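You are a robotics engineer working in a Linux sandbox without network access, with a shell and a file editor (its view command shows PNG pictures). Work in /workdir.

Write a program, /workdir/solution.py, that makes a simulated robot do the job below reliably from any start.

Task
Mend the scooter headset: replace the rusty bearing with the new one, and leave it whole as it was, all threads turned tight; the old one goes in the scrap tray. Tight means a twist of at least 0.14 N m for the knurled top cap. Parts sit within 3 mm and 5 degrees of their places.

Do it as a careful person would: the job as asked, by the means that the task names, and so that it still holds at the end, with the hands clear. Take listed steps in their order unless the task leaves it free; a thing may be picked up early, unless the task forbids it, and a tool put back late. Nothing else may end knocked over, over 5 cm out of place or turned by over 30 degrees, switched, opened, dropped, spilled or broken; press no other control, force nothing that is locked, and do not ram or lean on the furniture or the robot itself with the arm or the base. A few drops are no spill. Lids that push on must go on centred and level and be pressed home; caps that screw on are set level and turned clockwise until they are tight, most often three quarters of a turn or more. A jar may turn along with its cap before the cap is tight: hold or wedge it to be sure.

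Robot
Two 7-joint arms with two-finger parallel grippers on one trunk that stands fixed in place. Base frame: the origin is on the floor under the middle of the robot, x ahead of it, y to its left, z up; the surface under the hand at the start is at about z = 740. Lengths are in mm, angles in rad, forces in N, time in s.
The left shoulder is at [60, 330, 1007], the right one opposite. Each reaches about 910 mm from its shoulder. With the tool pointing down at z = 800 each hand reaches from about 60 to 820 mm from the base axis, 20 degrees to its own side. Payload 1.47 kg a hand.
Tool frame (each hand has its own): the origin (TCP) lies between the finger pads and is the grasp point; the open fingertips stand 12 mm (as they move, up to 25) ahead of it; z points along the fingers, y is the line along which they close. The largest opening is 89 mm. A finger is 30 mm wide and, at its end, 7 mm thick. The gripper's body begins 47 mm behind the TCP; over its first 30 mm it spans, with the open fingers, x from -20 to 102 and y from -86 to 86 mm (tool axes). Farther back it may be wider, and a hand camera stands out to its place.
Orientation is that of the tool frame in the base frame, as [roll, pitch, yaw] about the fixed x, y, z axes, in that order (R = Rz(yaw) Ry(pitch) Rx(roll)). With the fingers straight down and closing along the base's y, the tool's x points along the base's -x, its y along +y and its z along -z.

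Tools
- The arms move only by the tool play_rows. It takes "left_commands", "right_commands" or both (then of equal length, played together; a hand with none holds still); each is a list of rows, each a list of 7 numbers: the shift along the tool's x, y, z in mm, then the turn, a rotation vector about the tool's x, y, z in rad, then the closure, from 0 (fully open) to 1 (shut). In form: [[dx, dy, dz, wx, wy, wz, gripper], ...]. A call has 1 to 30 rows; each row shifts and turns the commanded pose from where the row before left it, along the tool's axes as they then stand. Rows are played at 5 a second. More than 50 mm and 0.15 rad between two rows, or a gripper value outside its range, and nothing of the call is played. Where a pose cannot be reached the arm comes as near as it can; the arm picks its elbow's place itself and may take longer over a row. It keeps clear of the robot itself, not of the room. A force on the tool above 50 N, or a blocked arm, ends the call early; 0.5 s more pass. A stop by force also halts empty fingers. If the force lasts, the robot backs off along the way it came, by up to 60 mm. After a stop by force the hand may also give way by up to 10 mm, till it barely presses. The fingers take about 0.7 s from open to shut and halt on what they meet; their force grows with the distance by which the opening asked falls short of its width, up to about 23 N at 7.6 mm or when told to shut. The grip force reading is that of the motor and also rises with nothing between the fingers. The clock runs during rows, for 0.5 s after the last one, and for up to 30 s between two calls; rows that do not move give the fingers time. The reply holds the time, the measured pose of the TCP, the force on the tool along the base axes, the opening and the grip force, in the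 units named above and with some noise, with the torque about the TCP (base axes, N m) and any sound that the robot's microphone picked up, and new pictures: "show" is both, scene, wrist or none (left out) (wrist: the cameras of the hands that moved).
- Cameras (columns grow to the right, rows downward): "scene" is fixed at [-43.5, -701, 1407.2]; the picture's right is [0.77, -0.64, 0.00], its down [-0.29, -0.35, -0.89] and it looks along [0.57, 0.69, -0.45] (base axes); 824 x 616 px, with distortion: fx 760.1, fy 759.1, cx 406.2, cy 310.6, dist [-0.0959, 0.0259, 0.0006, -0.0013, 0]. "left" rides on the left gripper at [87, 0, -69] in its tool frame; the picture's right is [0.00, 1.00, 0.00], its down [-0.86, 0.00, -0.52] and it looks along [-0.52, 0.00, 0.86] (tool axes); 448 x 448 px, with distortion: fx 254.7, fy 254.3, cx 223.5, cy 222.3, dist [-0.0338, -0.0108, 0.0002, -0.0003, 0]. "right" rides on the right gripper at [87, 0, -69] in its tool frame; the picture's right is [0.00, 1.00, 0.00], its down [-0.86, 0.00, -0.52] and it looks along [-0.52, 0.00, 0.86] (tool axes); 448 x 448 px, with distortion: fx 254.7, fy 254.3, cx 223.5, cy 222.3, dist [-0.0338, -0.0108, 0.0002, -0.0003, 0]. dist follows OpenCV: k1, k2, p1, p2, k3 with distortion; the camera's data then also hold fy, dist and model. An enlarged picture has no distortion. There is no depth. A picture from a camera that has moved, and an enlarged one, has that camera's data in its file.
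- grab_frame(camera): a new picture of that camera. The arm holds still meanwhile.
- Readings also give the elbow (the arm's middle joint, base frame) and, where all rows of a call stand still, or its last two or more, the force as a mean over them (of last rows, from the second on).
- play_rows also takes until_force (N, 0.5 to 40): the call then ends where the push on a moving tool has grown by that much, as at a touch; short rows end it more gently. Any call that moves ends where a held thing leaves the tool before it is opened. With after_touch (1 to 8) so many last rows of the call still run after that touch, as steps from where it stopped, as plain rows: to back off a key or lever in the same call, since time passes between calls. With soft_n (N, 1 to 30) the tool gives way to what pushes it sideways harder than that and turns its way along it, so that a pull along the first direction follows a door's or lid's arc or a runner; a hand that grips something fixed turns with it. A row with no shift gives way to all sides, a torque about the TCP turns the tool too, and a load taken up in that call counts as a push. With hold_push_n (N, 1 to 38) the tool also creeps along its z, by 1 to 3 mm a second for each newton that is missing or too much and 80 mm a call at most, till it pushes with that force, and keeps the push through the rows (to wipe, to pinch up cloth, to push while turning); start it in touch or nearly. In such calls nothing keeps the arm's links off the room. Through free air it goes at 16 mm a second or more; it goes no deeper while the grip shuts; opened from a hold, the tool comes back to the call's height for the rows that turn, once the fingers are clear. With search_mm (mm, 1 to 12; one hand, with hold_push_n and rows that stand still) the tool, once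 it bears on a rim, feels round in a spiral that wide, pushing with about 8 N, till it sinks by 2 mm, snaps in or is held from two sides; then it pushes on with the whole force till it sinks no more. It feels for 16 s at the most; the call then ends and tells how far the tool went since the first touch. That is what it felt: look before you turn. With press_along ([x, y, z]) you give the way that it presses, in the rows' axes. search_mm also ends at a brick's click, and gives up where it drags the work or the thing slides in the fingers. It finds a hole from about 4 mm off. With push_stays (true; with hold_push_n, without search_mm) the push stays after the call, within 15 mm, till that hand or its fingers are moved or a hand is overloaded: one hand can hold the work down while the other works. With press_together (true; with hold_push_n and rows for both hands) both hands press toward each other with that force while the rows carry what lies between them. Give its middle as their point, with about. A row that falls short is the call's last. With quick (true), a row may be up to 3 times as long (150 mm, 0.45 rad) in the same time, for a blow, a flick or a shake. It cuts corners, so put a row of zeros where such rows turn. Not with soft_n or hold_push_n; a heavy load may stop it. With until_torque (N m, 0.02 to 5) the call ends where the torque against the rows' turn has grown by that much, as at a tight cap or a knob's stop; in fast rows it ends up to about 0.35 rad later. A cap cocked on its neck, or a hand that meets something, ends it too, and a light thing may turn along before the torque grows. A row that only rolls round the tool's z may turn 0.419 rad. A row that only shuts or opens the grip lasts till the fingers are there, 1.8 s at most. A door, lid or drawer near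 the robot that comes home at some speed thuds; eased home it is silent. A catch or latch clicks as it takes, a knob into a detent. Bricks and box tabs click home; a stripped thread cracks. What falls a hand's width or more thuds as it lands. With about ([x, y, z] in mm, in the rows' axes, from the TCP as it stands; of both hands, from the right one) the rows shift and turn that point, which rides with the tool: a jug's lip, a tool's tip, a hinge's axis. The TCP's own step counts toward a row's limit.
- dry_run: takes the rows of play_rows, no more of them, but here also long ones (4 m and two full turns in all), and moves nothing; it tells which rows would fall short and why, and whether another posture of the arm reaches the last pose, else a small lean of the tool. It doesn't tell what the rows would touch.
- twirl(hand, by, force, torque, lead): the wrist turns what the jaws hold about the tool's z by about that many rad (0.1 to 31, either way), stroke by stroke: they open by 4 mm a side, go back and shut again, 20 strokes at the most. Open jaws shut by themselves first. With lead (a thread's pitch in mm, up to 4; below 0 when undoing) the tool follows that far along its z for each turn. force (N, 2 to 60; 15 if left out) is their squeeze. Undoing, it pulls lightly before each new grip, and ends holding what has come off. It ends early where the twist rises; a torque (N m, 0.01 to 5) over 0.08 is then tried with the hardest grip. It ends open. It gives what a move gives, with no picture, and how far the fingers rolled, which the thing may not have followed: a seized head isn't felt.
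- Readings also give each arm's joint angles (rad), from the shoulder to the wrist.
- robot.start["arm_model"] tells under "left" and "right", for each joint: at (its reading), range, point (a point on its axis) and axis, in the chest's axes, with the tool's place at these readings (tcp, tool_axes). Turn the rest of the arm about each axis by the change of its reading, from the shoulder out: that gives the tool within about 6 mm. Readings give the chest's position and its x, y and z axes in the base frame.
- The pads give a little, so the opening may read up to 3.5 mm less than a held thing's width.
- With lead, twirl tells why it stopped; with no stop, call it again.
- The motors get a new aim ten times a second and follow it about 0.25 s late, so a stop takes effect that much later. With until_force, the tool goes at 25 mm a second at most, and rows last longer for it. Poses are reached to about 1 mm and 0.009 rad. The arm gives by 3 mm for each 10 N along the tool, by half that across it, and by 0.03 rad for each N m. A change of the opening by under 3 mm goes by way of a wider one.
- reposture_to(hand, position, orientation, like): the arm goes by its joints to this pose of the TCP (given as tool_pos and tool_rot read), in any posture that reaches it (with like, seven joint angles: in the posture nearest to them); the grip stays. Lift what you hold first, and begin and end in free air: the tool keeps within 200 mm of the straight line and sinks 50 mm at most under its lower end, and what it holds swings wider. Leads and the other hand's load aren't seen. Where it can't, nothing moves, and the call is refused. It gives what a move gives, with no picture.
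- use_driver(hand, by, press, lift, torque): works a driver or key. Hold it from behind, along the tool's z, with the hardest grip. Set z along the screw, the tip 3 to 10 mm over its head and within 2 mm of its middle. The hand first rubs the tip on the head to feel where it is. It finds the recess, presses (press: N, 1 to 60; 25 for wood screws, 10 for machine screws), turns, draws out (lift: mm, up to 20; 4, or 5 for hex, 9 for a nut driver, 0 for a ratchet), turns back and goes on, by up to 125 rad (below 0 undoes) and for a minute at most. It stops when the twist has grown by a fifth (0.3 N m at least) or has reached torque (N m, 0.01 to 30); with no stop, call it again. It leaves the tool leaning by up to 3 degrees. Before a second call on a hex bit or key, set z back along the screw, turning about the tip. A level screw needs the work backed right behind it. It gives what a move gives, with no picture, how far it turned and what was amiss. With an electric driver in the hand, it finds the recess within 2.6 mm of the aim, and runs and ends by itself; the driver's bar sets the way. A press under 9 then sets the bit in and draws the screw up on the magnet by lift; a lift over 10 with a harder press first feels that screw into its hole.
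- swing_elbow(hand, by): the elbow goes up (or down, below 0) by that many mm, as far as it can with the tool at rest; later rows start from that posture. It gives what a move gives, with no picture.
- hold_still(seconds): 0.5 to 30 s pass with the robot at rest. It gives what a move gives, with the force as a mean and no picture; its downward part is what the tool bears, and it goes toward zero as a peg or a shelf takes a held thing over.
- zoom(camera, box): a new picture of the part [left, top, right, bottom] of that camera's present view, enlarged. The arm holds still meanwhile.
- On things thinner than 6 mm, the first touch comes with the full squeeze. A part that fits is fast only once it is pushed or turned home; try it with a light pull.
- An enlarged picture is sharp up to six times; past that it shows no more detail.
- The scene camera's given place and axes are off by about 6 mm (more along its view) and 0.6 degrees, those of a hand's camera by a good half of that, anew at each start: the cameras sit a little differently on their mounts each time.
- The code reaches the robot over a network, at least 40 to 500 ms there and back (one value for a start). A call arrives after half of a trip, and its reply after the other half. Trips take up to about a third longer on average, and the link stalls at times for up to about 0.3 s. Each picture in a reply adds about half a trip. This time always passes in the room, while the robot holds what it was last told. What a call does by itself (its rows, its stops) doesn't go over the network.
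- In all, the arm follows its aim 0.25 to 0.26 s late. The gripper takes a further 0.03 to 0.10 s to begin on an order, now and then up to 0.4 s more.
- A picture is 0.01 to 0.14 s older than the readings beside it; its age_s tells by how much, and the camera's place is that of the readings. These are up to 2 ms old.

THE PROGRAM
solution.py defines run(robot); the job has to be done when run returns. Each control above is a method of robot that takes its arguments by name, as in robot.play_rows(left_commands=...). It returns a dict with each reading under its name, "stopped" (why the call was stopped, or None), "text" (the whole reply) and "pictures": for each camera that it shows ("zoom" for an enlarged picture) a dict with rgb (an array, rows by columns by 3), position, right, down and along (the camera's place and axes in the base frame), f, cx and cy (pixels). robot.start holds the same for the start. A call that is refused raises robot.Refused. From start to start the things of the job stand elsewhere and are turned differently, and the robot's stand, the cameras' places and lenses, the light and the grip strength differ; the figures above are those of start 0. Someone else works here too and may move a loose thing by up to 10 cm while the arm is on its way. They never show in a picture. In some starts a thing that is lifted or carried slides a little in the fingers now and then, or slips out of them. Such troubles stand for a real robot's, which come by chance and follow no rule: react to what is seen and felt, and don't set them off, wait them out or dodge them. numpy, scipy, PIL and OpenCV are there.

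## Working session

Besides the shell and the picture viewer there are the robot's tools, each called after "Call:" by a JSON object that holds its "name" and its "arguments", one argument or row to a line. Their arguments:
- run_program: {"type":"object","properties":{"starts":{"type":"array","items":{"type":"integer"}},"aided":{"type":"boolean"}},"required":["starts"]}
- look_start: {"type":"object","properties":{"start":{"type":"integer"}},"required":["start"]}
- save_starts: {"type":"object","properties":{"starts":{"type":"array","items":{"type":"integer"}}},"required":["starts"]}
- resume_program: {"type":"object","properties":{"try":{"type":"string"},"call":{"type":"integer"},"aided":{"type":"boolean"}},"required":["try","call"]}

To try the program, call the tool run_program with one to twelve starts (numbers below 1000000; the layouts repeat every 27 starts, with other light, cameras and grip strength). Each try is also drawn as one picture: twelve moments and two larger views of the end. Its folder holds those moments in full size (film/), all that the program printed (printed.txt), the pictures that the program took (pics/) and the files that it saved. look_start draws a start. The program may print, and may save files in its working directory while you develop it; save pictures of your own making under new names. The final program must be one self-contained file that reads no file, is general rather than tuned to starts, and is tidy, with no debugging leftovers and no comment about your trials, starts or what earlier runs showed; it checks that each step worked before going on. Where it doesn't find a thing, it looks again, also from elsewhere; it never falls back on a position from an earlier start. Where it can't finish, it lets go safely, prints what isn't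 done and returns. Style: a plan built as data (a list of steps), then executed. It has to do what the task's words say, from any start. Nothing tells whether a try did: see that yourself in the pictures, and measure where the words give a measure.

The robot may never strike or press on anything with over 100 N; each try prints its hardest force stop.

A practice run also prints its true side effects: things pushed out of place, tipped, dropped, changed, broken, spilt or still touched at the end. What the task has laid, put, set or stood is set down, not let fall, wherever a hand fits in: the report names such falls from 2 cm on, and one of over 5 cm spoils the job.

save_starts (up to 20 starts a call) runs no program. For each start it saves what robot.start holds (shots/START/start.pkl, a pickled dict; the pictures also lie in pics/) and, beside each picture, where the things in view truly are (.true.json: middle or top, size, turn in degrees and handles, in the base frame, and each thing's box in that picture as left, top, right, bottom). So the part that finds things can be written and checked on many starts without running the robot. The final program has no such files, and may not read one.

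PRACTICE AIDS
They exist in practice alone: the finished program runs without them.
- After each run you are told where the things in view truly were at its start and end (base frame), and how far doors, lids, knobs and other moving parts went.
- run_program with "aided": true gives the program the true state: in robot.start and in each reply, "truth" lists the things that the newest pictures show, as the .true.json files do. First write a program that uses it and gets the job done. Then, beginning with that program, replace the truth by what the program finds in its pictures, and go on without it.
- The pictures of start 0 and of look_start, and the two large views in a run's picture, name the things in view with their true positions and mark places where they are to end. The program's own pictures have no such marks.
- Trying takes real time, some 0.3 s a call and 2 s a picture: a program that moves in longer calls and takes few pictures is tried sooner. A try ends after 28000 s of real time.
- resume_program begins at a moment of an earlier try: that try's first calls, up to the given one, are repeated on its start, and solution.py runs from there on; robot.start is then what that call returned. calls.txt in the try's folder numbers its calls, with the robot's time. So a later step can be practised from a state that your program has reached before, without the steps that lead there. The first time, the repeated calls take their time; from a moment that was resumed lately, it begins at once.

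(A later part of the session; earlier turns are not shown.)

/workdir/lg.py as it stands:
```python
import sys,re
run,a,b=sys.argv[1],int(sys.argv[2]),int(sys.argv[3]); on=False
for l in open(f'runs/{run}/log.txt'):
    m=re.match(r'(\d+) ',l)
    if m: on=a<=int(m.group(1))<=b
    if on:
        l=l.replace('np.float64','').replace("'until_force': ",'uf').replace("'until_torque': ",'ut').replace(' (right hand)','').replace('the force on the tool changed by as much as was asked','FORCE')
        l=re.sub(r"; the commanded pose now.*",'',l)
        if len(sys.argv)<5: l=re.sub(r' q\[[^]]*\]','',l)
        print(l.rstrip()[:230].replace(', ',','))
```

Call:
{"name": "run_program", "arguments": {
  "starts": [135,138,139,140,141,142],
  "aided": true
}}

```text
start 135: the program ran to its end; ended at 1898 s after 948 calls; force stops 0; side effects: none; picture: runs/034_start135/film.png
truly, at the start (base frame, mm): new bearing middle [311.0, 166.0, 766.0], turned -90.0 degrees; black dust cover middle [471.0, 16.0, 993.0], turned -90.0 degrees; gold headset spacer middle [471.0, 16.0, 1004.0], turned -90.0 degrees; purple headset spacer middle [471.0, 16.0, 1013.0], turned -90.0 degrees; orange bar clamp middle [471.0, 11.0, 1038.0], turned -90.0 degrees; knurled top cap middle [471.0, 16.0, 1059.0], turned -90.0 degrees; rusty bearing middle [471.0, 16.0, 981.0], turned -90.0 degrees; scrap tray top [450.0, 174.0, 756.0], turned -149.0 degrees
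truly, at the end (base frame, mm): new bearing middle [470.0, 16.0, 981.0], turned -100.0 degrees; black dust cover middle [470.0, 16.0, 993.0], turned -155.0 degrees; gold headset spacer middle [470.0, 16.0, 1004.0], turned -88.0 degrees; purple headset spacer middle [470.0, 16.0, 1013.0], turned -89.0 degrees; orange bar clamp middle [470.0, 10.0, 1038.0], turned -89.0 degrees; knurled top cap middle [470.0, 16.0, 1064.0], turned -38.0 degrees; rusty bearing middle [451.0, 175.0, 760.0], turned 136.0 degrees; scrap tray top [453.0, 173.0, 756.0], turned -149.0 degrees; teal scooter middle [471.0, -194.0, 906.0], turned -90.0 degrees
  DROP call 212 gold spacer
    264 gold wall -48 tilt 90/117 miss 2
  ! call 335 t789.4 locate:gold<_told:gold: the gold spacer is not to be found
    truth [505.0, 108.0, 770.0]
    393 gold wall -33 tilt 90/90 miss 2
    414 gold wall -111 tilt 90/90 miss 2
  DROP call 474 dust cover
    484 dust wall 18 tilt 28/31 miss 2
  DROP call 548 centring ring
    561 cent wall 39 tilt 180/180 miss 2
  DROP call 613 rusty bearing
    623 rust wall 14 tilt 0/33 miss 2
    640 rust wall 15 tilt 0/34 miss 1
    657 rust wall 15 tilt 0/34 miss 1
    674 rust wall 15 tilt 0/34 miss 1
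    688 rust wall 14 tilt 0/34 miss 2
    702 rust wall 14 tilt 0/34 miss 2
The headset is mended.
calls 948 pics 135 t 1898.2

start 138: the program ran to its end; ended at 1501 s after 888 calls; force stops 0; side effects: none; picture: runs/034_start138/film.png
truly, at the start (base frame, mm): new bearing middle [461.0, 116.0, 766.0], turned -90.0 degrees; black dust cover middle [621.0, -34.0, 993.0], turned -90.0 degrees; gold headset spacer middle [621.0, -34.0, 1004.0], turned -90.0 degrees; purple headset spacer middle [621.0, -34.0, 1013.0], turned -90.0 degrees; orange bar clamp middle [621.0, -39.0, 1038.0], turned -90.0 degrees; knurled top cap middle [621.0, -33.0, 1059.0], turned -90.0 degrees; rusty bearing middle [621.0, -34.0, 981.0], turned -90.0 degrees; scrap tray top [606.0, 176.0, 756.0], turned 90.0 degrees
truly, at the end (base frame, mm): new bearing middle [621.0, -33.0, 981.0], turned -90.0 degrees; black dust cover middle [621.0, -34.0, 993.0], turned -151.0 degrees; gold headset spacer middle [621.0, -34.0, 1004.0], turned -96.0 degrees; purple headset spacer middle [621.0, -33.0, 1013.0], turned 142.0 degrees; orange bar clamp middle [621.0, -40.0, 1038.0], turned -90.0 degrees; knurled top cap middle [621.0, -34.0, 1064.0], turned -34.0 degrees; rusty bearing middle [605.0, 176.0, 760.0], turned -164.0 degrees; scrap tray top [606.0, 176.0, 756.0], turned 90.0 degrees; teal scooter middle [621.0, -244.0, 906.0], turned -90.0 degrees
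  DROP call 192 purple spacer
  ! call 261 t503.8 locate:purple<_told:purple: the purple spacer is not to be found
    truth [605.0, 87.0, 757.0]
  ! call 336 t646.2 locate:purple<_told:purple: the purple spacer is not to be found
    truth [605.0, 87.0, 757.0]
  DROP call 406 gold spacer
    419 gold wall 26 tilt 90/90 miss 2
  DROP call 486 dust cover
    502 dust wall 46 tilt 180/180 miss 1
    521 dust wall -159 tilt 180/180 miss 1
  ! call 532 t976.1 go<lay_down:dust: the dust cover slipped in the fingers
    545 dust wall -159 tilt 180/180 miss 1
  ! call 594 t1071.5 go<carry_down: the centring ring slipped in the fingers
  DROP call 639 rusty bearing
The headset is mended.
calls 888 pics 132 t 1501.1

start 139: the program ran to its end; ended at 1651 s after 767 calls; force stops 0; side effects: none; picture: runs/034_start139/film.png
truly, at the start (base frame, mm): new bearing middle [461.0, 116.0, 766.0], turned -90.0 degrees; black dust cover middle [621.0, -34.0, 993.0], turned -90.0 degrees; gold headset spacer middle [621.0, -34.0, 1004.0], turned -90.0 degrees; purple headset spacer middle [621.0, -34.0, 1013.0], turned -90.0 degrees; orange bar clamp middle [621.0, -39.0, 1038.0], turned -90.0 degrees; knurled top cap middle [621.0, -34.0, 1059.0], turned -90.0 degrees; rusty bearing middle [621.0, -34.0, 981.0], turned -90.0 degrees; scrap tray top [606.0, 176.0, 756.0], turned 90.0 degrees; teal scooter middle [621.0, -244.0, 906.0], turned -90.0 degrees
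truly, at the end (base frame, mm): new bearing middle [461.0, 116.0, 766.0], turned -90.0 degrees; blue centring ring middle [621.0, -34.0, 987.0], turned -90.0 degrees; black dust cover middle [610.0, 86.0, 757.0], turned -180.0 degrees; gold headset spacer middle [470.0, -151.0, 757.0], turned -90.0 degrees; purple headset spacer middle [473.0, -220.0, 757.0], turned 46.0 degrees; orange bar clamp middle [469.0, 197.0, 772.0], turned -90.0 degrees; knurled top cap middle [474.0, -298.0, 765.0], turned 17.0 degrees; rusty bearing middle [620.0, -34.0, 981.0], turned -90.0 degrees; scrap tray top [606.0, 176.0, 756.0], turned 90.0 degrees; teal scooter middle [621.0, -244.0, 906.0], turned -90.0 degrees
  DROP call 181 purple spacer
  DROP call 255 dust cover
    265 dust wall -12 tilt 36/37 miss 2
  ! call 362 t756.6 locate:dust<_told:dust: the dust cover is not to be found
    truth [610.0, 86.0, 757.0]
  ! call 464 t972.3 locate:dust<_told:dust: the dust cover is not to be found
    truth [610.0, 86.0, 757.0]
  ! call 572 t1209.8 locate:dust<_told:dust: the dust cover is not to be found
    truth [610.0, 86.0, 757.0]
  ! call 660 t1423.7 locate:dust<_told:dust: the dust cover is not to be found
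    truth [610.0, 86.0, 757.0]
  ! call 762 t1643.4 locate:dust<_told:dust: the dust cover is not to be found
    truth [610.0, 86.0, 757.0]
Stopped because the dust cover is not to be found. Not done: take off the dust cover; take off the centring ring; put the rusty bearing in the scrap tray; fit the new bearing; fit the centring ring; fit the dust cover; fit the gold spacer; fit the purple spacer; fit the bar clamp; cap
calls 767 pics 179 t 1650.4

start 140: the program ran to its end; ended at 1231 s after 738 calls; force stops 0; side effects: none; picture: runs/034_start140/film.png
truly, at the start (base frame, mm): new bearing middle [311.0, 166.0, 766.0], turned -90.0 degrees; black dust cover middle [471.0, 16.0, 993.0], turned -90.0 degrees; gold headset spacer middle [471.0, 16.0, 1004.0], turned -90.0 degrees; purple headset spacer middle [471.0, 16.0, 1013.0], turned -90.0 degrees; orange bar clamp middle [471.0, 11.0, 1038.0], turned -90.0 degrees; knurled top cap middle [471.0, 16.0, 1059.0], turned -90.0 degrees; rusty bearing middle [471.0, 16.0, 981.0], turned -90.0 degrees; scrap tray top [439.0, 169.0, 756.0], turned 10.0 degrees; teal scooter middle [471.0, -194.0, 906.0], turned -90.0 degrees
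truly, at the end (base frame, mm): new bearing middle [471.0, 16.0, 981.0], turned -100.0 degrees; black dust cover middle [471.0, 16.0, 993.0], turned 180.0 degrees; gold headset spacer middle [471.0, 16.0, 1003.0], turned -143.0 degrees; purple headset spacer middle [471.0, 16.0, 1013.0], turned -89.0 degrees; orange bar clamp middle [472.0, 11.0, 1038.0], turned -89.0 degrees; knurled top cap middle [471.0, 16.0, 1064.0], turned -39.0 degrees; rusty bearing middle [440.0, 168.0, 760.0], turned -158.0 degrees; scrap tray top [439.0, 169.0, 756.0], turned 10.0 degrees; teal scooter middle [471.0, -194.0, 906.0], turned -90.0 degrees
    209 purp wall -67 tilt 0/0 miss 0
  DROP call 223 gold spacer
  DROP call 286 dust cover
    302 dust wall 29 tilt 180/180 miss 1
    317 dust wall 50 tilt 180/180 miss 1
    339 dust wall -180 tilt 180/180 miss 2
  DROP call 400 centring ring
    410 cent wall 16 tilt 90/58 miss 2
  DROP call 469 rusty bearing
The headset is mended.
calls 738 pics 88 t 1231.3

start 141: the program ran to its end; ended at 1427 s after 705 calls; force stops 0; side effects: none; picture: runs/034_start141/film.png
truly, at the start (base frame, mm): new bearing middle [461.0, 116.0, 766.0], turned -90.0 degrees; black dust cover middle [621.0, -34.0, 993.0], turned -90.0 degrees; gold headset spacer middle [621.0, -34.0, 1004.0], turned -90.0 degrees; purple headset spacer middle [621.0, -34.0, 1013.0], turned -90.0 degrees; orange bar clamp middle [621.0, -39.0, 1038.0], turned -90.0 degrees; knurled top cap middle [621.0, -34.0, 1059.0], turned -90.0 degrees; rusty bearing middle [621.0, -34.0, 981.0], turned -90.0 degrees; scrap tray top [603.0, 105.0, 756.0], turned -168.0 degrees
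truly, at the end (base frame, mm): new bearing middle [621.0, -34.0, 981.0], turned -91.0 degrees; black dust cover middle [621.0, -33.0, 993.0], turned -20.0 degrees; gold headset spacer middle [621.0, -33.0, 1003.0], turned 112.0 degrees; purple headset spacer middle [621.0, -33.0, 1013.0], turned -91.0 degrees; orange bar clamp middle [621.0, -39.0, 1038.0], turned -90.0 degrees; knurled top cap middle [621.0, -33.0, 1064.0], turned -37.0 degrees; rusty bearing middle [604.0, 106.0, 760.0], turned 4.0 degrees; scrap tray top [603.0, 105.0, 756.0], turned -168.0 degrees; teal scooter middle [621.0, -244.0, 906.0], turned -90.0 degrees
  DROP call 216 gold spacer
  ! call 249 t538.1 locate:gold<_told:gold: the gold spacer is not to be found
    truth [598.0, 107.0, 761.0]
  DROP call 295 dust cover
    305 dust wall 20 tilt 28/30 miss 0
  DROP call 369 centring ring
    379 cent wall 16 tilt 0/48 miss 2
    390 cent wall 12 tilt 55/52 miss 1
  DROP call 458 rusty bearing
The headset is mended.
calls 705 pics 88 t 1426.8

start 142: the program ran to its end; ended at 1653 s after 707 calls; force stops 0; side effects: none; picture: runs/034_start142/film.png
truly, at the start (base frame, mm): new bearing middle [461.0, 116.0, 766.0], turned -90.0 degrees; black dust cover middle [621.0, -34.0, 993.0], turned -90.0 degrees; gold headset spacer middle [621.0, -34.0, 1004.0], turned -90.0 degrees; purple headset spacer middle [621.0, -34.0, 1013.0], turned -90.0 degrees; orange bar clamp middle [621.0, -39.0, 1038.0], turned -90.0 degrees; knurled top cap middle [621.0, -33.0, 1059.0], turned -90.0 degrees; rusty bearing middle [621.0, -34.0, 981.0], turned -90.0 degrees; scrap tray top [606.0, 176.0, 756.0], turned 90.0 degrees
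truly, at the end (base frame, mm): new bearing middle [461.0, 116.0, 766.0], turned -90.0 degrees; blue centring ring middle [470.0, -335.0, 756.0], turned -90.0 degrees; black dust cover middle [469.0, -115.0, 757.0], turned 26.0 degrees; gold headset spacer middle [470.0, 46.0, 757.0], turned -9.0 degrees; purple headset spacer middle [469.0, -171.0, 757.0], turned 91.0 degrees; orange bar clamp middle [471.0, -258.0, 772.0], turned -90.0 degrees; knurled top cap middle [469.0, 225.0, 765.0], turned 17.0 degrees; rusty bearing middle [666.0, 155.0, 772.0], turned -129.0 degrees; scrap tray top [609.0, 172.0, 756.0], turned 86.0 degrees; teal scooter middle [621.0, -244.0, 906.0], turned -90.0 degrees
    33 new  wall -95 tilt 0/0 miss 1
  DROP call 183 purple spacer
  DROP call 229 gold spacer
  DROP call 279 dust cover
    291 dust wall 37 tilt 180/180 miss 2
    302 dust wall 47 tilt 180/180 miss 1
    320 dust wall -162 tilt 180/180 miss 1
  DROP call 398 rusty bearing
  ! call 463 t947.6 locate:rusty<_told:rusty: the rusty bearing is not to be found
    truth [666.0, 155.0, 772.0]
  ! call 526 t1148.8 locate:rusty<_told:rusty: the rusty bearing is not to be found
    truth [666.0, 155.0, 772.0]
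  ! call 586 t1326.6 locate:rusty<_told:rusty: the rusty bearing is not to be found
    truth [666.0, 155.0, 772.0]
  ! call 642 t1468.9 locate:rusty<_told:rusty: the rusty bearing is not to be found
    truth [666.0, 155.0, 772.0]
  ! call 702 t1645.5 locate:rusty<_told:rusty: the rusty bearing is not to be found
    truth [666.0, 155.0, 772.0]
Stopped because the rusty bearing is not to be found. Not done: put the rusty bearing in the scrap tray; fit the new bearing; fit the centring ring; fit the dust cover; fit the gold spacer; fit the purple spacer; fit the bar clamp; cap
calls 707 pics 135 t 1652.5
```

```bash
cd /workdir; python3 lg.py 034_start139 262 300 q | grep -v "DRY" | sed 's/ q\[[^]]*\]//; s/ F\[[^]]*\] T[-0-9.]*//' | cut -c1-150; echo; python3 lg.py 034_start142 404 425 | grep -v "DRY" | sed 's/ F\[[^]]*\] T[-0-9.]*//' | cut -c1-150
```

```text
262 t501.6 locate:dust<_told:dust 3  p[622.6,-93.0,1114.4] h90.4 w88.6
264 t506.8 go<inspect 21  p[609.4,90.1,881.8] h0.4 w88.6
      option (67,[88.6,45.0,-15.0,0.0],[608.4,91.4,862.7],0,[0.0,0.0,0.0],None) cpu 0.1
265 PIC 31 inspect<locate:dust
      spots dust cover [610.4,89.4,762.7]
      fit_circles [610.55,92.2,773.45] d[0.2,2.8,10.8] share 0.33
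      make_out dust cover [610.9,91.3,770.6] axis[-0.0,-0.6,0.8] lugsFalse sure False
    locate 261-265 dust cover wall -12 tilt 36/37 sure False; miss [0.9,-1.7,-0.4]
266 t509.2 free_from_wall:dust<pick_up:dust 3  p[609.4,90.1,882.0] h0.4 w1.7
268 t511.3 go<free_from_wall:dust 6  p[600.0,126.8,852.4] h10.0 w1.7
      option (30,[2.0,45.0,-15.0,0.0],[607.9,129.2,779.8],10,[-0.0,-0.0,-45.0],None) cpu 0.0
270 t514.4 free_from_wall:dust<pick_up:dust 7 {uf5} p[603.4,129.5,807.7] h10.0 w1.7
271 t517.3 free_from_wall:dust<pick_up:dust 11 {uf6} p[606.7,85.8,807.7] h10.0 w1.7
272 t519.2 free_from_wall:dust<pick_up:dust 6  p[608.8,86.0,852.1] h10.1 w1.7
273 t521.0 locate:dust<_told:dust 3  p[608.8,85.9,851.9] h10.0 w88.8
275 t523.6 go<inspect 8  p[563.4,60.5,822.5] h0.2 w88.8
      option (70,[88.8,45.0,-15.0,0.0],[562.2,62.7,802.7],0,[0.0,0.0,0.0],None) cpu 0.1
276 PIC 32 inspect<locate:dust
      spots dust cover [609.3,84.1,762.7]
      fit_circles [610.74,85.58,761.73] d[1.5,1.5,-1.0] share 0.85
      make_out dust cover [610.6,85.4,757.4] axis[0.0,0.0,1.0] lugsFalse sure True
278 t526.3 go<inspect 7  p[610.7,86.0,882.3] h0.2 w88.8
      option (67,[88.8,45.0,-15.0,0.0],[610.6,85.4,862.7],0,[0.0,0.0,0.0],None) cpu 0.1
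279 PIC 33 inspect<locate:dust
      spots dust cover [610.6,84.4,762.7]
      fit_circles [610.39,85.25,761.94] d[-0.2,0.8,-0.8] share 0.90
      make_out dust cover [610.4,85.2,757.4] axis[0.0,0.0,1.0] lugsFalse sure True
    locate 272-279 dust cover wall -18 tilt 0/0 sure True; miss [0.4,-0.8,0.4]
      option None cpu 0.3
281 t532.5 ease_arm<pick_up:dust 23  p[513.5,-81.8,1193.3] h90.5 w88.8
282 t534.1 ease_arm<pick_up:dust reposture_to  p[511.9,-83.0,1194.9] h90.4 w88.8
283 t535.1 ease_arm<pick_up:dust 2  p[511.8,-82.8,1194.8] h90.4 w88.8
      option None cpu 0.1
285 t540.9 go<inspect 23  p[612.4,85.0,881.3] h0.4 w88.8
      option (67,[88.8,45.0,-15.0,0.0],[610.4,85.2,862.7],0,[0.0,0.0,0.0],None) cpu 0.1
286 PIC 34 inspect<locate:dust
      spots dust cover [610.4,85.2,762.7]
      fit_circles [610.44,85.54,761.9] d[-0.0,0.3,-0.8] share 0.94
      make_out dust cover [610.5,85.5,757.4] axis[0.0,0.0,1.0] lugsFalse sure True
288 t543.8 go<inspect 8  p[521.4,85.0,940.9] h0.4 w88.8
      option (122,[88.8,45.0,-15.0,0.0],[518.3,84.6,922.1],0,[0.0,0.0,0.0],None) cpu 0.1
289 PIC 35 inspect<likely_places:dust
      spots dust cover [609.4,86.2,762.7]
      spots dust cover
      spots dust cover
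      spots dust cover
      spots dust cover
      spots dust cover
291 t546.7 go<inspect 8  p[609.8,85.8,881.8] h0.4 w88.8
      option (67,[88.8,45.0,-15.0,0.0],[609.4,86.2,862.7],0,[0.0,0.0,0.0],None) cpu 0.1
292 PIC 36 inspect<locate:dust
      spots dust cover [610.4,84.2,762.7]
      fit_circles [610.4,85.36,761.58] d[-0.0,1.1,-1.1] share 0.88
      make_out dust cover [610.5,85.3,757.4] axis[0.0,0.0,1.0] lugsFalse sure True
294 t552.0 go<inspect 20  p[611.9,-197.7,940.8] h60.4 w88.8
      option (149,[88.8,45.0,-15.0,0.0],[609.8,-198.5,922.1],60,[0.0,0.0,0.0],None) cpu 0.1
295 PIC 37 inspect<likely_places:dust
      spots dust cover
      spots dust cover
      spots dust cover
      spots dust cover
      spots dust cover
      spots dust cover
297 t555.1 go<inspect 9  p[471.9,-76.3,941.9] h90.2 w88.8
      option (95,[88.8,45.0,-15.0,0.0],[471.8,-78.8,922.1],90,[0.0,0.0,0.0],None) cpu 0.1
298 PIC 38 inspect<likely_places:dust
      spots dust cover [607.2,83.3,762.7]
      spots dust cover
      spots dust cover
      spots dust cover
      spots dust cover
      spots dust cover
300 t582.5 go<inspect 19 {uf10} p[682.9,176.4,941.3] h60.8 w88.8
      option (104,[88.8,45.0,-15.0,0.0],[684.1,174.9,922.1],60,[0.0,0.0,0.0],None) cpu 0.1

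404 PIC 46 look_at_headset:rusty<note_loss:rusty
      fit_circles [619.1,-33.86,1056.09] d[-0.5,0.2,0.0] share 0.85
      fit_circles [619.1,-33.87,1056.09] d[0.0,-0.0,0.0] share 0.84
      spots rusty bearing
405 t758.6 locate:rusty<_told:rusty 3  p[619.8,-90.2,1116.8] h89.7 w88.5
407 t782.1 go<inspect 23 {uf10} p[662.8,152.8,816.4] h0.0 w88.5
      option (43,[88.5,45.0,-15.0,0.0],[662.4,154.6,800.1],0,[0.0,0.0,0.0],None) cpu 0.1
408 PIC 47 inspect<locate:rusty
      spots rusty bearing
      make_out None
410 t785.3 go<inspect 10  p[570.5,153.5,940.6] h0.2 w88.5
      option (122,[88.5,45.0,-15.0,0.0],[570.3,154.6,921.1],0,[0.0,0.0,0.0],None) cpu 0.1
411 PIC 48 inspect<likely_places:rusty
      spots rusty bearing
      spots rusty bearing
      spots rusty bearing
      spots rusty bearing
      spots rusty bearing
      spots rusty bearing
      spots rusty bearing
      spots rusty bearing
413 t788.2 go<inspect 8  p[652.6,212.0,940.7] h29.9 w88.5
      option (113,[88.5,45.0,-15.0,0.0],[649.3,210.1,921.1],30,[0.0,0.0,0.0],None) cpu 0.1
414 PIC 49 inspect<likely_places:rusty
      spots rusty bearing
      spots rusty bearing
      spots rusty bearing
      spots rusty bearing
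      spots rusty bearing
      spots rusty bearing
      spots rusty bearing
      spots rusty bearing
416 t793.8 go<inspect 21  p[607.1,-195.3,941.8] h59.9 w88.5
      option (149,[88.5,45.0,-15.0,0.0],[606.3,-196.6,921.1],60,[0.0,0.0,0.0],None) cpu 0.1
417 PIC 50 inspect<likely_places:rusty
      spots rusty bearing
      spots rusty bearing
      spots rusty bearing
      spots rusty bearing
      spots rusty bearing
      spots rusty bearing
      spots rusty bearing
      spots rusty bearing
419 t799.1 go<inspect 20  p[468.9,165.3,940.4] h90.1 w88.5
      option (95,[88.5,45.0,-15.0,0.0],[469.1,164.0,921.1],90,[0.0,0.0,0.0],None) cpu 0.1
420 PIC 51 inspect<likely_places:rusty
      spots rusty bearing
      spots rusty bearing
      spots rusty bearing
      spots rusty bearing
      spots rusty bearing
      spots rusty bearing
      spots rusty bearing
      spots rusty bearing
422 t802.4 go<inspect 10  p[467.0,-71.6,939.3] h90.1 w88.5
      option (95,[88.5,45.0,-15.0,0.0],[469.1,-76.0,921.1],90,[0.0,0.0,0.0],None) cpu 0.1
423 PIC 52 inspect<likely_places:rusty
      spots rusty bearing
      spots rusty bearing
      spots rusty bearing
      spots rusty bearing
      spots rusty bearing
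      spots rusty bearing
      spots rusty bearing
      spots rusty bearing
425 t806.4 go<inspect 14  p[610.7,282.9,939.8] h59.8 w88.5
      option (149,[88.5,45.0,-15.0,0.0],[606.3,283.4,921.1],60,[0.0,0.0,0.0],None) cpu 0.1
```

```bash
cd /workdir && ls && wc -l main.py && awk 'length>120' main.py | wc -l && cp main.py solution.py && python3 -c "import ast;ast.parse(open('solution.py').read())" && sed -n 1,330p main.py
```

```text
cases.pkl
dev.py
drops.py
ed.py
fallback_v2.py
falls.pkl
geo.py
ik.py
inject.py
last.pkl
lg.py
lib0.py
main.py
main_v1.py
main_v2.py
main_v3_ok.py
main_v4_pre.py
main_v4a.py
main_v5a.py
main_v5b.py
main_v6a.py
main_v6b.py
main_v6c.py
main_v7a.py
main_v7b.py
mix.py
mkcases.py
mock.py
mont.py
mounts.pkl
p3.py
pics
proto.py
runs
scen_drop.py
scen_tray.py
shots
shots.py
solution.py
start0
summ.py
t1.py
t10.py
t11.py
t12.py
t13.py
t14.py
t15.py
t16.py
t17.py
t18.py
t19.py
t2.py
t20.py
t21.py
t22.py
t23.py
t24.py
t25.py
t26.py
t27.py
t28.py
t29.py
t3.py
t30.py
t31.py
t32.py
t4.py
t5.py
t6.py
t7.py
t8.py
t9.py
tour.py
v3a.py
v3b.py
view
vis.py
1818 main.py
0
"""Replace the rusty bearing of a scooter headset and put the headset together again.

The right hand does the work. It holds each ring by the lower corners of its pads with the tool
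leaning 45 degrees, so that the fingers reach down beside the steerer and the hand's camera looks
straight down through the ring. A part that has fallen or been moved is sought, stood upright and
taken again. Lengths are in mm and angles in degrees unless stated otherwise.
"""
import math
from collections import deque, namedtuple
from functools import lru_cache
from itertools import accumulate, product
from operator import itemgetter

import cv2
import numpy as np
from scipy.optimize import least_squares, minimize
from scipy.spatial.transform import Rotation

# ---------------------------------------------------------------- ways to hold things

# corner: where on the fingertips' edge (tool x) the part is pinched
# play: how much wider than the part the fingers open
Hold = namedtuple('Hold', 'width lean corner play')


def corner_hold(width, lean, play=18):
    """A hold with the lowest corners of the pads."""
    return Hold(width, lean, -15 * max(-1, min(1, lean / 25)), play)


# ---------------------------------------------------------------- the things of the job

Colour = namedtuple('Colour', 'hue spread saturation value')
ORANGE = Colour(24, 9, (0.74, 2), (0.15, 2))
ANY_ORANGE = Colour(24, 13, (0.64, 2), (0.15, 2))
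YELLOW = Colour(42, 8, (0.63, 2), (0.2, 2))
VIOLET = Colour(275, 28, (0.3, 2), (0.1, 2))
NAVY = Colour(219, 20, (0.35, 2), (0.1, 2))
GREEN = Colour(115, 42, (0.25, 2), (0.1, 2))
RED = Colour(1, 11, (0.48, 2), (0.12, 2))
RUST = Colour(19, 8.5, (0.2, 0.8), (0.04, 0.45))
RUSTY_SIDE = Colour(20, 7, (0.62, 0.9), (0.1, 0.7))
BLACK = Colour(0, 360, (-1, 0.42), (-1, 0.28))
STEEL = Colour(0, 360, (-1, 0.26), (0.2, 2))
WOOD = np.array([0.73, 0.6, 0.425])          # the board in the light for which these colours are given

# body: height of the piece that is held (the cap's stem comes under it)
# seat: height of the part's top over the steerer's top when it is in place
# grip: how far under its top the fingers take it
# band: inner and outer radius of its coloured face
# edges: (radius, height over its top) of the circles seen from above
# underside: (radii, half width, contrast) of a circle that shows only when it is upside down
Part = namedtuple('Part', 'name hold height body seat grip colour band edges underside', defaults=(None,))
RING = corner_hold(35.4, 45)
HOOK = corner_hold(2, 45, 0)          # the shut fingers, whose corner goes into a ring's bore
SPACER_EDGES = ((17.8, 0), (15.25, 0), (14.55, -0.8))
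BEARING_EDGES = ((20.75, 0), (19.8, 0), (17.7, 0), (16.55, 0))
CAP = Part('top cap', corner_hold(38, 20), 26, 14, 15, 9.5, STEEL, (0, 17), ((17.2, 0), (18.7, -1.2)),
           ((4.5,), 2.5, 0.2))
CLAMP = Part('bar clamp', corner_hold(40, 45), 40, 40, 1, 20, ORANGE, (15, 20), ((20.25, 0), (15.55, 0)))
PURPLE = Part('purple spacer', RING, 9.7, 9.7, -39, 7.9, VIOLET, (14.7, 17.7), SPACER_EDGES)
GOLD = Part('gold spacer', RING, 9.7, 9.7, -48.7, 7.9, YELLOW, (14.7, 17.7), SPACER_EDGES)
COVER = Part('dust cover', corner_hold(48, 45), 10.6, 10.6, -58.4, 9.2, BLACK, (16, 23.5), ((24.2, -4), (14.6, -1)),
             ((18.6, 19, 19.4, 19.8), 0.5, 0.07))
BLUE = Part('centring ring', corner_hold(37, 45), 9, 9, -65, 5, NAVY, (14.7, 18.5), ((18.55, 0), (14.7, 0)),
            ((16.4, 16.8, 17.2), 0.4, 0.035))
OLD = Part('rusty bearing', corner_hold(41.5, 45), 9, 9, -71, 4.8, RUST, (16.6, 20.7), BEARING_EDGES)
NEW = Part('new bearing', corner_hold(41.5, 45), 9, 9, -71, 5.3, GREEN, (17.7, 19.8), BEARING_EDGES)
STEERER_EDGES = ((5.6, -1), (13.05, -1), (14.3, -2.3))
STEERER_WIDTH = 28.4
BORE_EDGE = ((14.6, 0),)          # the lower end of the clamp's bore
LUGS = 13                         # the clamp's lugs stand out this far
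THREAD_PITCH = 1.0
LEAST_TURN = 600                  # a cap that is tight after less than this is cocked
TIGHT = 0.14                      # N m

# Places near the scooter are given to its side (toward the robot), to its rear and over the board.
BOARD_DROP = 305                  # the board lies this far under the steerer's top
BOARD_SIDES, BOARD_ENDS, BOARD_THICK = (-85, 235), (-350, 510), 12
TABLE_SIDE = 275
STAND = 10                        # height of the new bearing's stand
TRAY_SIZE, TRAY_RIM, TRAY_FLOOR = (100, 130), 25, 4
ROW = 150                         # parts are laid out this far to the side
# Blocks: their spans to the side, to the rear and in height, and a radius that is added all round.
SCOOTER = [((0, 0), (0, 0), (0, 240), 26), ((0, 0), (-35, 35), (0, 112), 24), ((-38, 38), (-50, 50), (0, 30), 0),
           *[((-16, 16), (back, back + 25), (165 - 1.4 * back - 45, 225 - 1.4 * back), 0) for back in (10, 35, 60)],
           *[((-50, 50), (back, back + 50), (34 + 0.176 * back, 70 + 0.176 * back), 0) for back in range(68, 360, 50)],
           ((-38, 38), (365, 490), (0, 140), 0), ((-22, 22), (350, 490), (0, 182), 0)]
# The hand stays near the board: the leaflet stands behind it and a wall beyond its front end.
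OUT_OF_BOUNDS = [((-900, -135), (-170, 900), (-50, 300), 0), ((-900, -200), (-900, 900), (-50, 300), 0),
                 ((-900, 900), (-900, -505), (-50, 900), 0)]

# ---------------------------------------------------------------- the robot

SHOULDER = np.array([60.0, -330.0, 1007.0])
UPPER_ARM, FOREARM = 298, 385
WRIST_BACK = 247                  # from the TCP back to the wrist
EYE_HEIGHT = 137                  # the camera stands this far over a ring in the fingers
ELBOW_RANGE = (0.45, 3.0)         # rad
EASY_POSTURE = [0.5, 0.1, 0.0, 1.7, 0.8, 1.25, -1.55]
LEFT_REST = dict(position=[357, 238, 1645], orientation=[-2.19, 0.98, -2.4], like=[0.3, -0.15, 0, 0.5, 0, 1.55, -2.64])
LOOKOUTS = ((400, -150, 1200), (510, -140, 1180), (400, 0, 1200), (480, -300, 1200))
OPEN = 89
WIDE_TURN = 40
STROKE = 120                      # turn of the cap with one grip
LEANS = (-30, -15, 0, 20, 45, 60, 70)
LEAN_LIMITS = (-45, 70)           # what the board allows when a part is laid down
TOPPLE = 115                      # turned this far, an upside-down part falls the right way up

UP = np.array([0.0, 0.0, 1.0])


class Mishap(Exception):
    """A step did not go as meant; it may be tried again."""


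def unit(heading):
    angle = np.radians(heading)
    return np.stack([np.cos(angle), np.sin(angle), 0 * angle], -1)


def bearing_of(vector):
    return math.degrees(math.atan2(vector[1], vector[0]))


def angle_between(a, b):
    return math.degrees(math.acos(np.clip(a @ b / np.linalg.norm(a) / np.linalg.norm(b), -1, 1)))


def wrap(angle):
    return (angle + 180) % 360 - 180


def in_wrist_range(heading):
    """The same heading within the one turn that the wrist can go through."""
    return wrap(heading - 35) + 35


def at_height(point, z):
    return np.array([point[0], point[1], z], float)


def apart(a, b):
    return math.hypot(a[0] - b[0], a[1] - b[1])


def attitude(heading, tilt, spin=0):
    """The axes of a thing that is spun about its own axis and then tilted toward heading."""
    return Rotation.from_euler('ZYZ', [heading, tilt, spin], degrees=True).as_matrix()


AROUND = unit(np.arange(0, 360, 5.0))
RADIUS = np.hypot(*np.mgrid[-40:41, -40:41])


# ---------------------------------------------------------------- seeing

# How a loose part lies: the middle of its body, its own upward axis, the way of the clamp's lugs,
# and whether that is known well enough to take it straight to the headset.
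Rest = namedtuple('Rest', 'middle axis lugs sure', defaults=(UP, None, False))


class View:
    """A picture with its camera, corrected by how the camera really sits on its mount and by its colour cast."""

    def __init__(self, picture, mount=np.zeros(6), balance=np.ones(3)):
        self.picture = picture
        self.rgb = np.float32(np.asarray(picture['rgb']) * balance / 255)
        self.focal = np.array([picture['f'], picture.get('fy', picture['f'])])
        self.middle = np.array([picture['cx'], picture['cy']])
        self.distortion = np.array(picture.get('dist', np.zeros(5)), float)
        self.given_axes = np.array([picture['right'], picture['down'], picture['along']], float).T
        self.given_position = np.array(picture['position'], float)
        self.position = self.given_position + self.given_axes @ mount[:3]
        self.axes = self.given_axes @ Rotation.from_rotvec(mount[3:]).as_matrix()

    def pixels(self, points):
        local = (points - self.position) @ self.axes
        flat = np.clip(local[..., :2] / np.maximum(local[..., 2:], 1), -1.3, 1.3)
        x, y = flat[..., 0], flat[..., 1]
        k1, k2, p1, p2 = self.distortion[:4]
        r2 = x * x + y * y
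        gain = 1 + k1 * r2 + k2 * r2 * r2
        bent = np.stack([x * gain + 2 * p1 * x * y + p2 * (r2 + 2 * x * x),
                         y * gain + 2 * p2 * x * y + p1 * (r2 + 2 * y * y)], -1)
        return bent * self.focal + self.middle

    def ray(self, pixel):
        flat = ((np.array(pixel) - self.middle) / self.focal).reshape(1, 1, 2)
        way = self.axes @ np.append(cv2.undistortPoints(flat, np.eye(3), self.distortion), 1)
        return way / np.linalg.norm(way)

    def in_line(self, point, z):
        """The place at height z that is seen where point is."""
        return self.position + (point - self.position) * (z - self.position[2]) / (point[2] - self.position[2])

    def sample(self, image, points):
        pixels = self.pixels(points).astype(np.float32)
        values = cv2.remap(image, pixels.reshape(-1, pixels.shape[-2], 2), None, cv2.INTER_LINEAR)
        return values.reshape(pixels.shape[:-1] + image.shape[2:])

    def likeness(self, colour):
        """How much each pixel has that colour, from 0 to 1."""
        hue, saturation, value = cv2.split(cv2.cvtColor(cv2.blur(self.rgb, (2, 2)), cv2.COLOR_RGB2HSV))
        like = np.clip((colour.spread - np.abs(wrap(hue - colour.hue))) / 5 + 0.5, 0, 1)
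        for channel, (low, high) in ((saturation, colour.saturation), (value, colour.value)):
            like *= np.clip(np.minimum(channel - low, high - channel) / 0.08 + 0.5, 0, 1)
        return like

    def ground_plan(self, colour, middle, reach):
        """The likeness laid out on the level plane through middle, 1 mm a cell; and the cells' places."""
        steps = np.arange(-reach, reach + 1.0)
        places = middle + np.stack(np.meshgrid(steps, steps, [0.0]), -1)[:, :, 0]
        return self.sample(self.likeness(colour), places), places

    def contrast(self, centres, radii, half):
        """The step in colour across level circles, in every direction."""
        inner, outer = (self.sample(self.rgb, centres[..., None, :] + r[..., None, None] * AROUND)
                        for r in (radii - half, radii + half))
        return np.linalg.norm(np.sqrt(outer) - np.sqrt(inner), axis=-1)


def white_balance(view, bench):
    """The gains for red, green and blue that give the board its usual colour."""
    points = np.array([[bench.spot(side, back) for side in range(100, 220, 10)] for back in range(-250, 250, 10)])
    colours = view.sample(view.rgb, points).reshape(-1, 3)
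    unshaded = colours[colours[:, 1] >= np.median(colours[:, 1])]
    return WOOD / np.clip(np.median(unshaded, axis=0), 0.6 * WOOD, 1.5 * WOOD)


def bare_steel(view):
    """The colour of steel, as it is told from the wood in this picture."""
    wood = np.median(cv2.cvtColor(view.rgb, cv2.COLOR_RGB2HSV)[..., 1])
    return STEEL._replace(saturation=(-1, 0.82 * wood))


def peaks(view, colour, guess, reach, face, around, least):
    """The places within reach of guess that have the colour on the face and not around it, the best first."""
    kernel = face / face.sum() - sum(area / area.sum() for area in around if area.any())
    plan, places = view.ground_plan(colour, guess, reach + 40)
    score, places = cv2.filter2D(plan, -1, kernel.astype(np.float32))[40:-40, 40:-40], places[40:-40, 40:-40]
    found = []
    while score.max() > least:
        found.append(places[np.unravel_index(np.argmax(score), score.shape)])
        score[np.linalg.norm(places - found[-1], axis=-1) < 35] = 0
    return found


def spots(view, part, guess, reach):
    """The places that look like the part from above."""
    inner, margin = (0, 12) if part in (CAP, CLAMP) else (part.band[0], 5)
    colour, least = (bare_steel(view), 0.55) if part is CAP else (part.colour, 0.3)
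    around = (np.abs(RADIUS - part.hold.width / 2 - margin) < 2, RADIUS < inner - 4)
    return peaks(view, colour, guess, reach, (RADIUS >= inner) & (RADIUS <= part.band[1]), around, least)


def rim_colour(view, part):
    if part in (NEW, CAP):
        return bare_steel(view)
    return RUSTY_SIDE if part is OLD else part.colour


def patches(view, part, guess, reach):
    """The places that look like the part in any attitude."""
    radius = part.hold.width / 2
    halo = np.abs(RADIUS - radius - 9) < 4
    return peaks(view, rim_colour(view, part), guess, reach, RADIUS < radius, (halo, halo), 0.13)


def fit_circles(view, guess, edges, span, depth):
    """The top centre of a level part with these edges, and the share of them that is seen.

    It is sought within span of guess sideways and within depth along the line of sight.
    """
    steps = np.arange(-span, span + 0.01, 0.5)
    sight = (guess - view.position) / (guess - view.position)[2]
    grid = guess + np.stack(np.meshgrid(steps, steps, [0.0]), -1).reshape(-1, 3)
    grid = (grid[:, None] + np.arange(-depth, depth + 0.01, 2.0)[:, None] * sight).reshape(-1, 3)
    score = sum(np.minimum(view.contrast(grid + height * UP, np.array(radius), 0.4), 0.15).mean(-1)
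                for radius, height in edges)
    centre = grid[np.argmax(score)]
    radii, heights = np.repeat(np.array(edges, float), len(AROUND), axis=0).T

    def misses(top):
        hits = view.position + rays * ((top[2] + heights - view.position[2]) / rays[:, 2])[:, None]
        return np.linalg.norm(hits[:, :2] - top[:2], axis=1) - radii

    for window in (0.7, 0.5):
        offsets = np.arange(-window, window + 0.01, 0.05)
        profile = np.hstack([view.contrast(centre + height * UP, radius + offsets, 0.3)
                             for radius, height in edges])
        peak = profile.max(0)
        crest = np.maximum(profile - 0.7 * peak, 0) + 1e-9
        found = radii + offsets @ crest / crest.sum(0)
        rays = centre + heights[:, None] * UP + found[:, None] * np.tile(AROUND, (len(edges), 1)) - view.position
        weights = np.clip(peak / 0.1, 0, 1) * (peak > np.maximum(profile[0], profile[-1]))
        centre = least_squares(lambda top: np.append(weights * misses(top), (top[2] - guess[2]) / (3 * depth + 0.1)),
                               centre, loss='soft_l1', f_scale=0.08).x
    return centre, float(np.mean((weights > 0.4) & (np.abs(misses(centre)) < 0.25)))


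def solve_mount(views, centres):
    """The camera's seat that makes one fixed point of its sightings; the point; the worst miss."""
    seen = [(centre - view.position) @ view.axes for view, centre in zip(views, centres)]

    def misses(x):
        turn = Rotation.from_rotvec(x[3:6]).as_matrix()
        rows = [x[:3] / 3, x[3:6] / 0.004]
        for view, local in zip(views, seen):
            miss = ((x[6:] - view.given_position) @ view.given_axes - x[:3]) @ turn - local
            sight = local / np.linalg.norm(local)
            rows.append((miss - 0.85 * sight * (miss @ sight)) / 0.15)
        return np.concatenate(rows)

    answer = least_squares(misses, np.append(np.zeros(6), centres[0]), x_scale='jac')
    return answer.x[:6], answer.x[6:], 0.15 * np.abs(answer.fun[6:]).max()


def clamp_ray(view):
    """The line of sight to the largest orange patch, or None."""
    count, _, stats, middles = cv2.connectedComponentsWithStats((view.likeness(ORANGE) > 0.5).astype(np.uint8))
    if count < 2 or stats[1:, cv2.CC_STAT_AREA].max() < 60:
        return None
    return view.position, view.ray(middles[1 + np.argmax(stats[1:, cv2.CC_STAT_AREA])])


def crossing(first, second):
    """Where two lines come nearest, and how near."""
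    (a, u), (b, v) = first, second
    s, t = np.linalg.lstsq(np.stack([u, -v], 1), b - a, rcond=None)[0]
```

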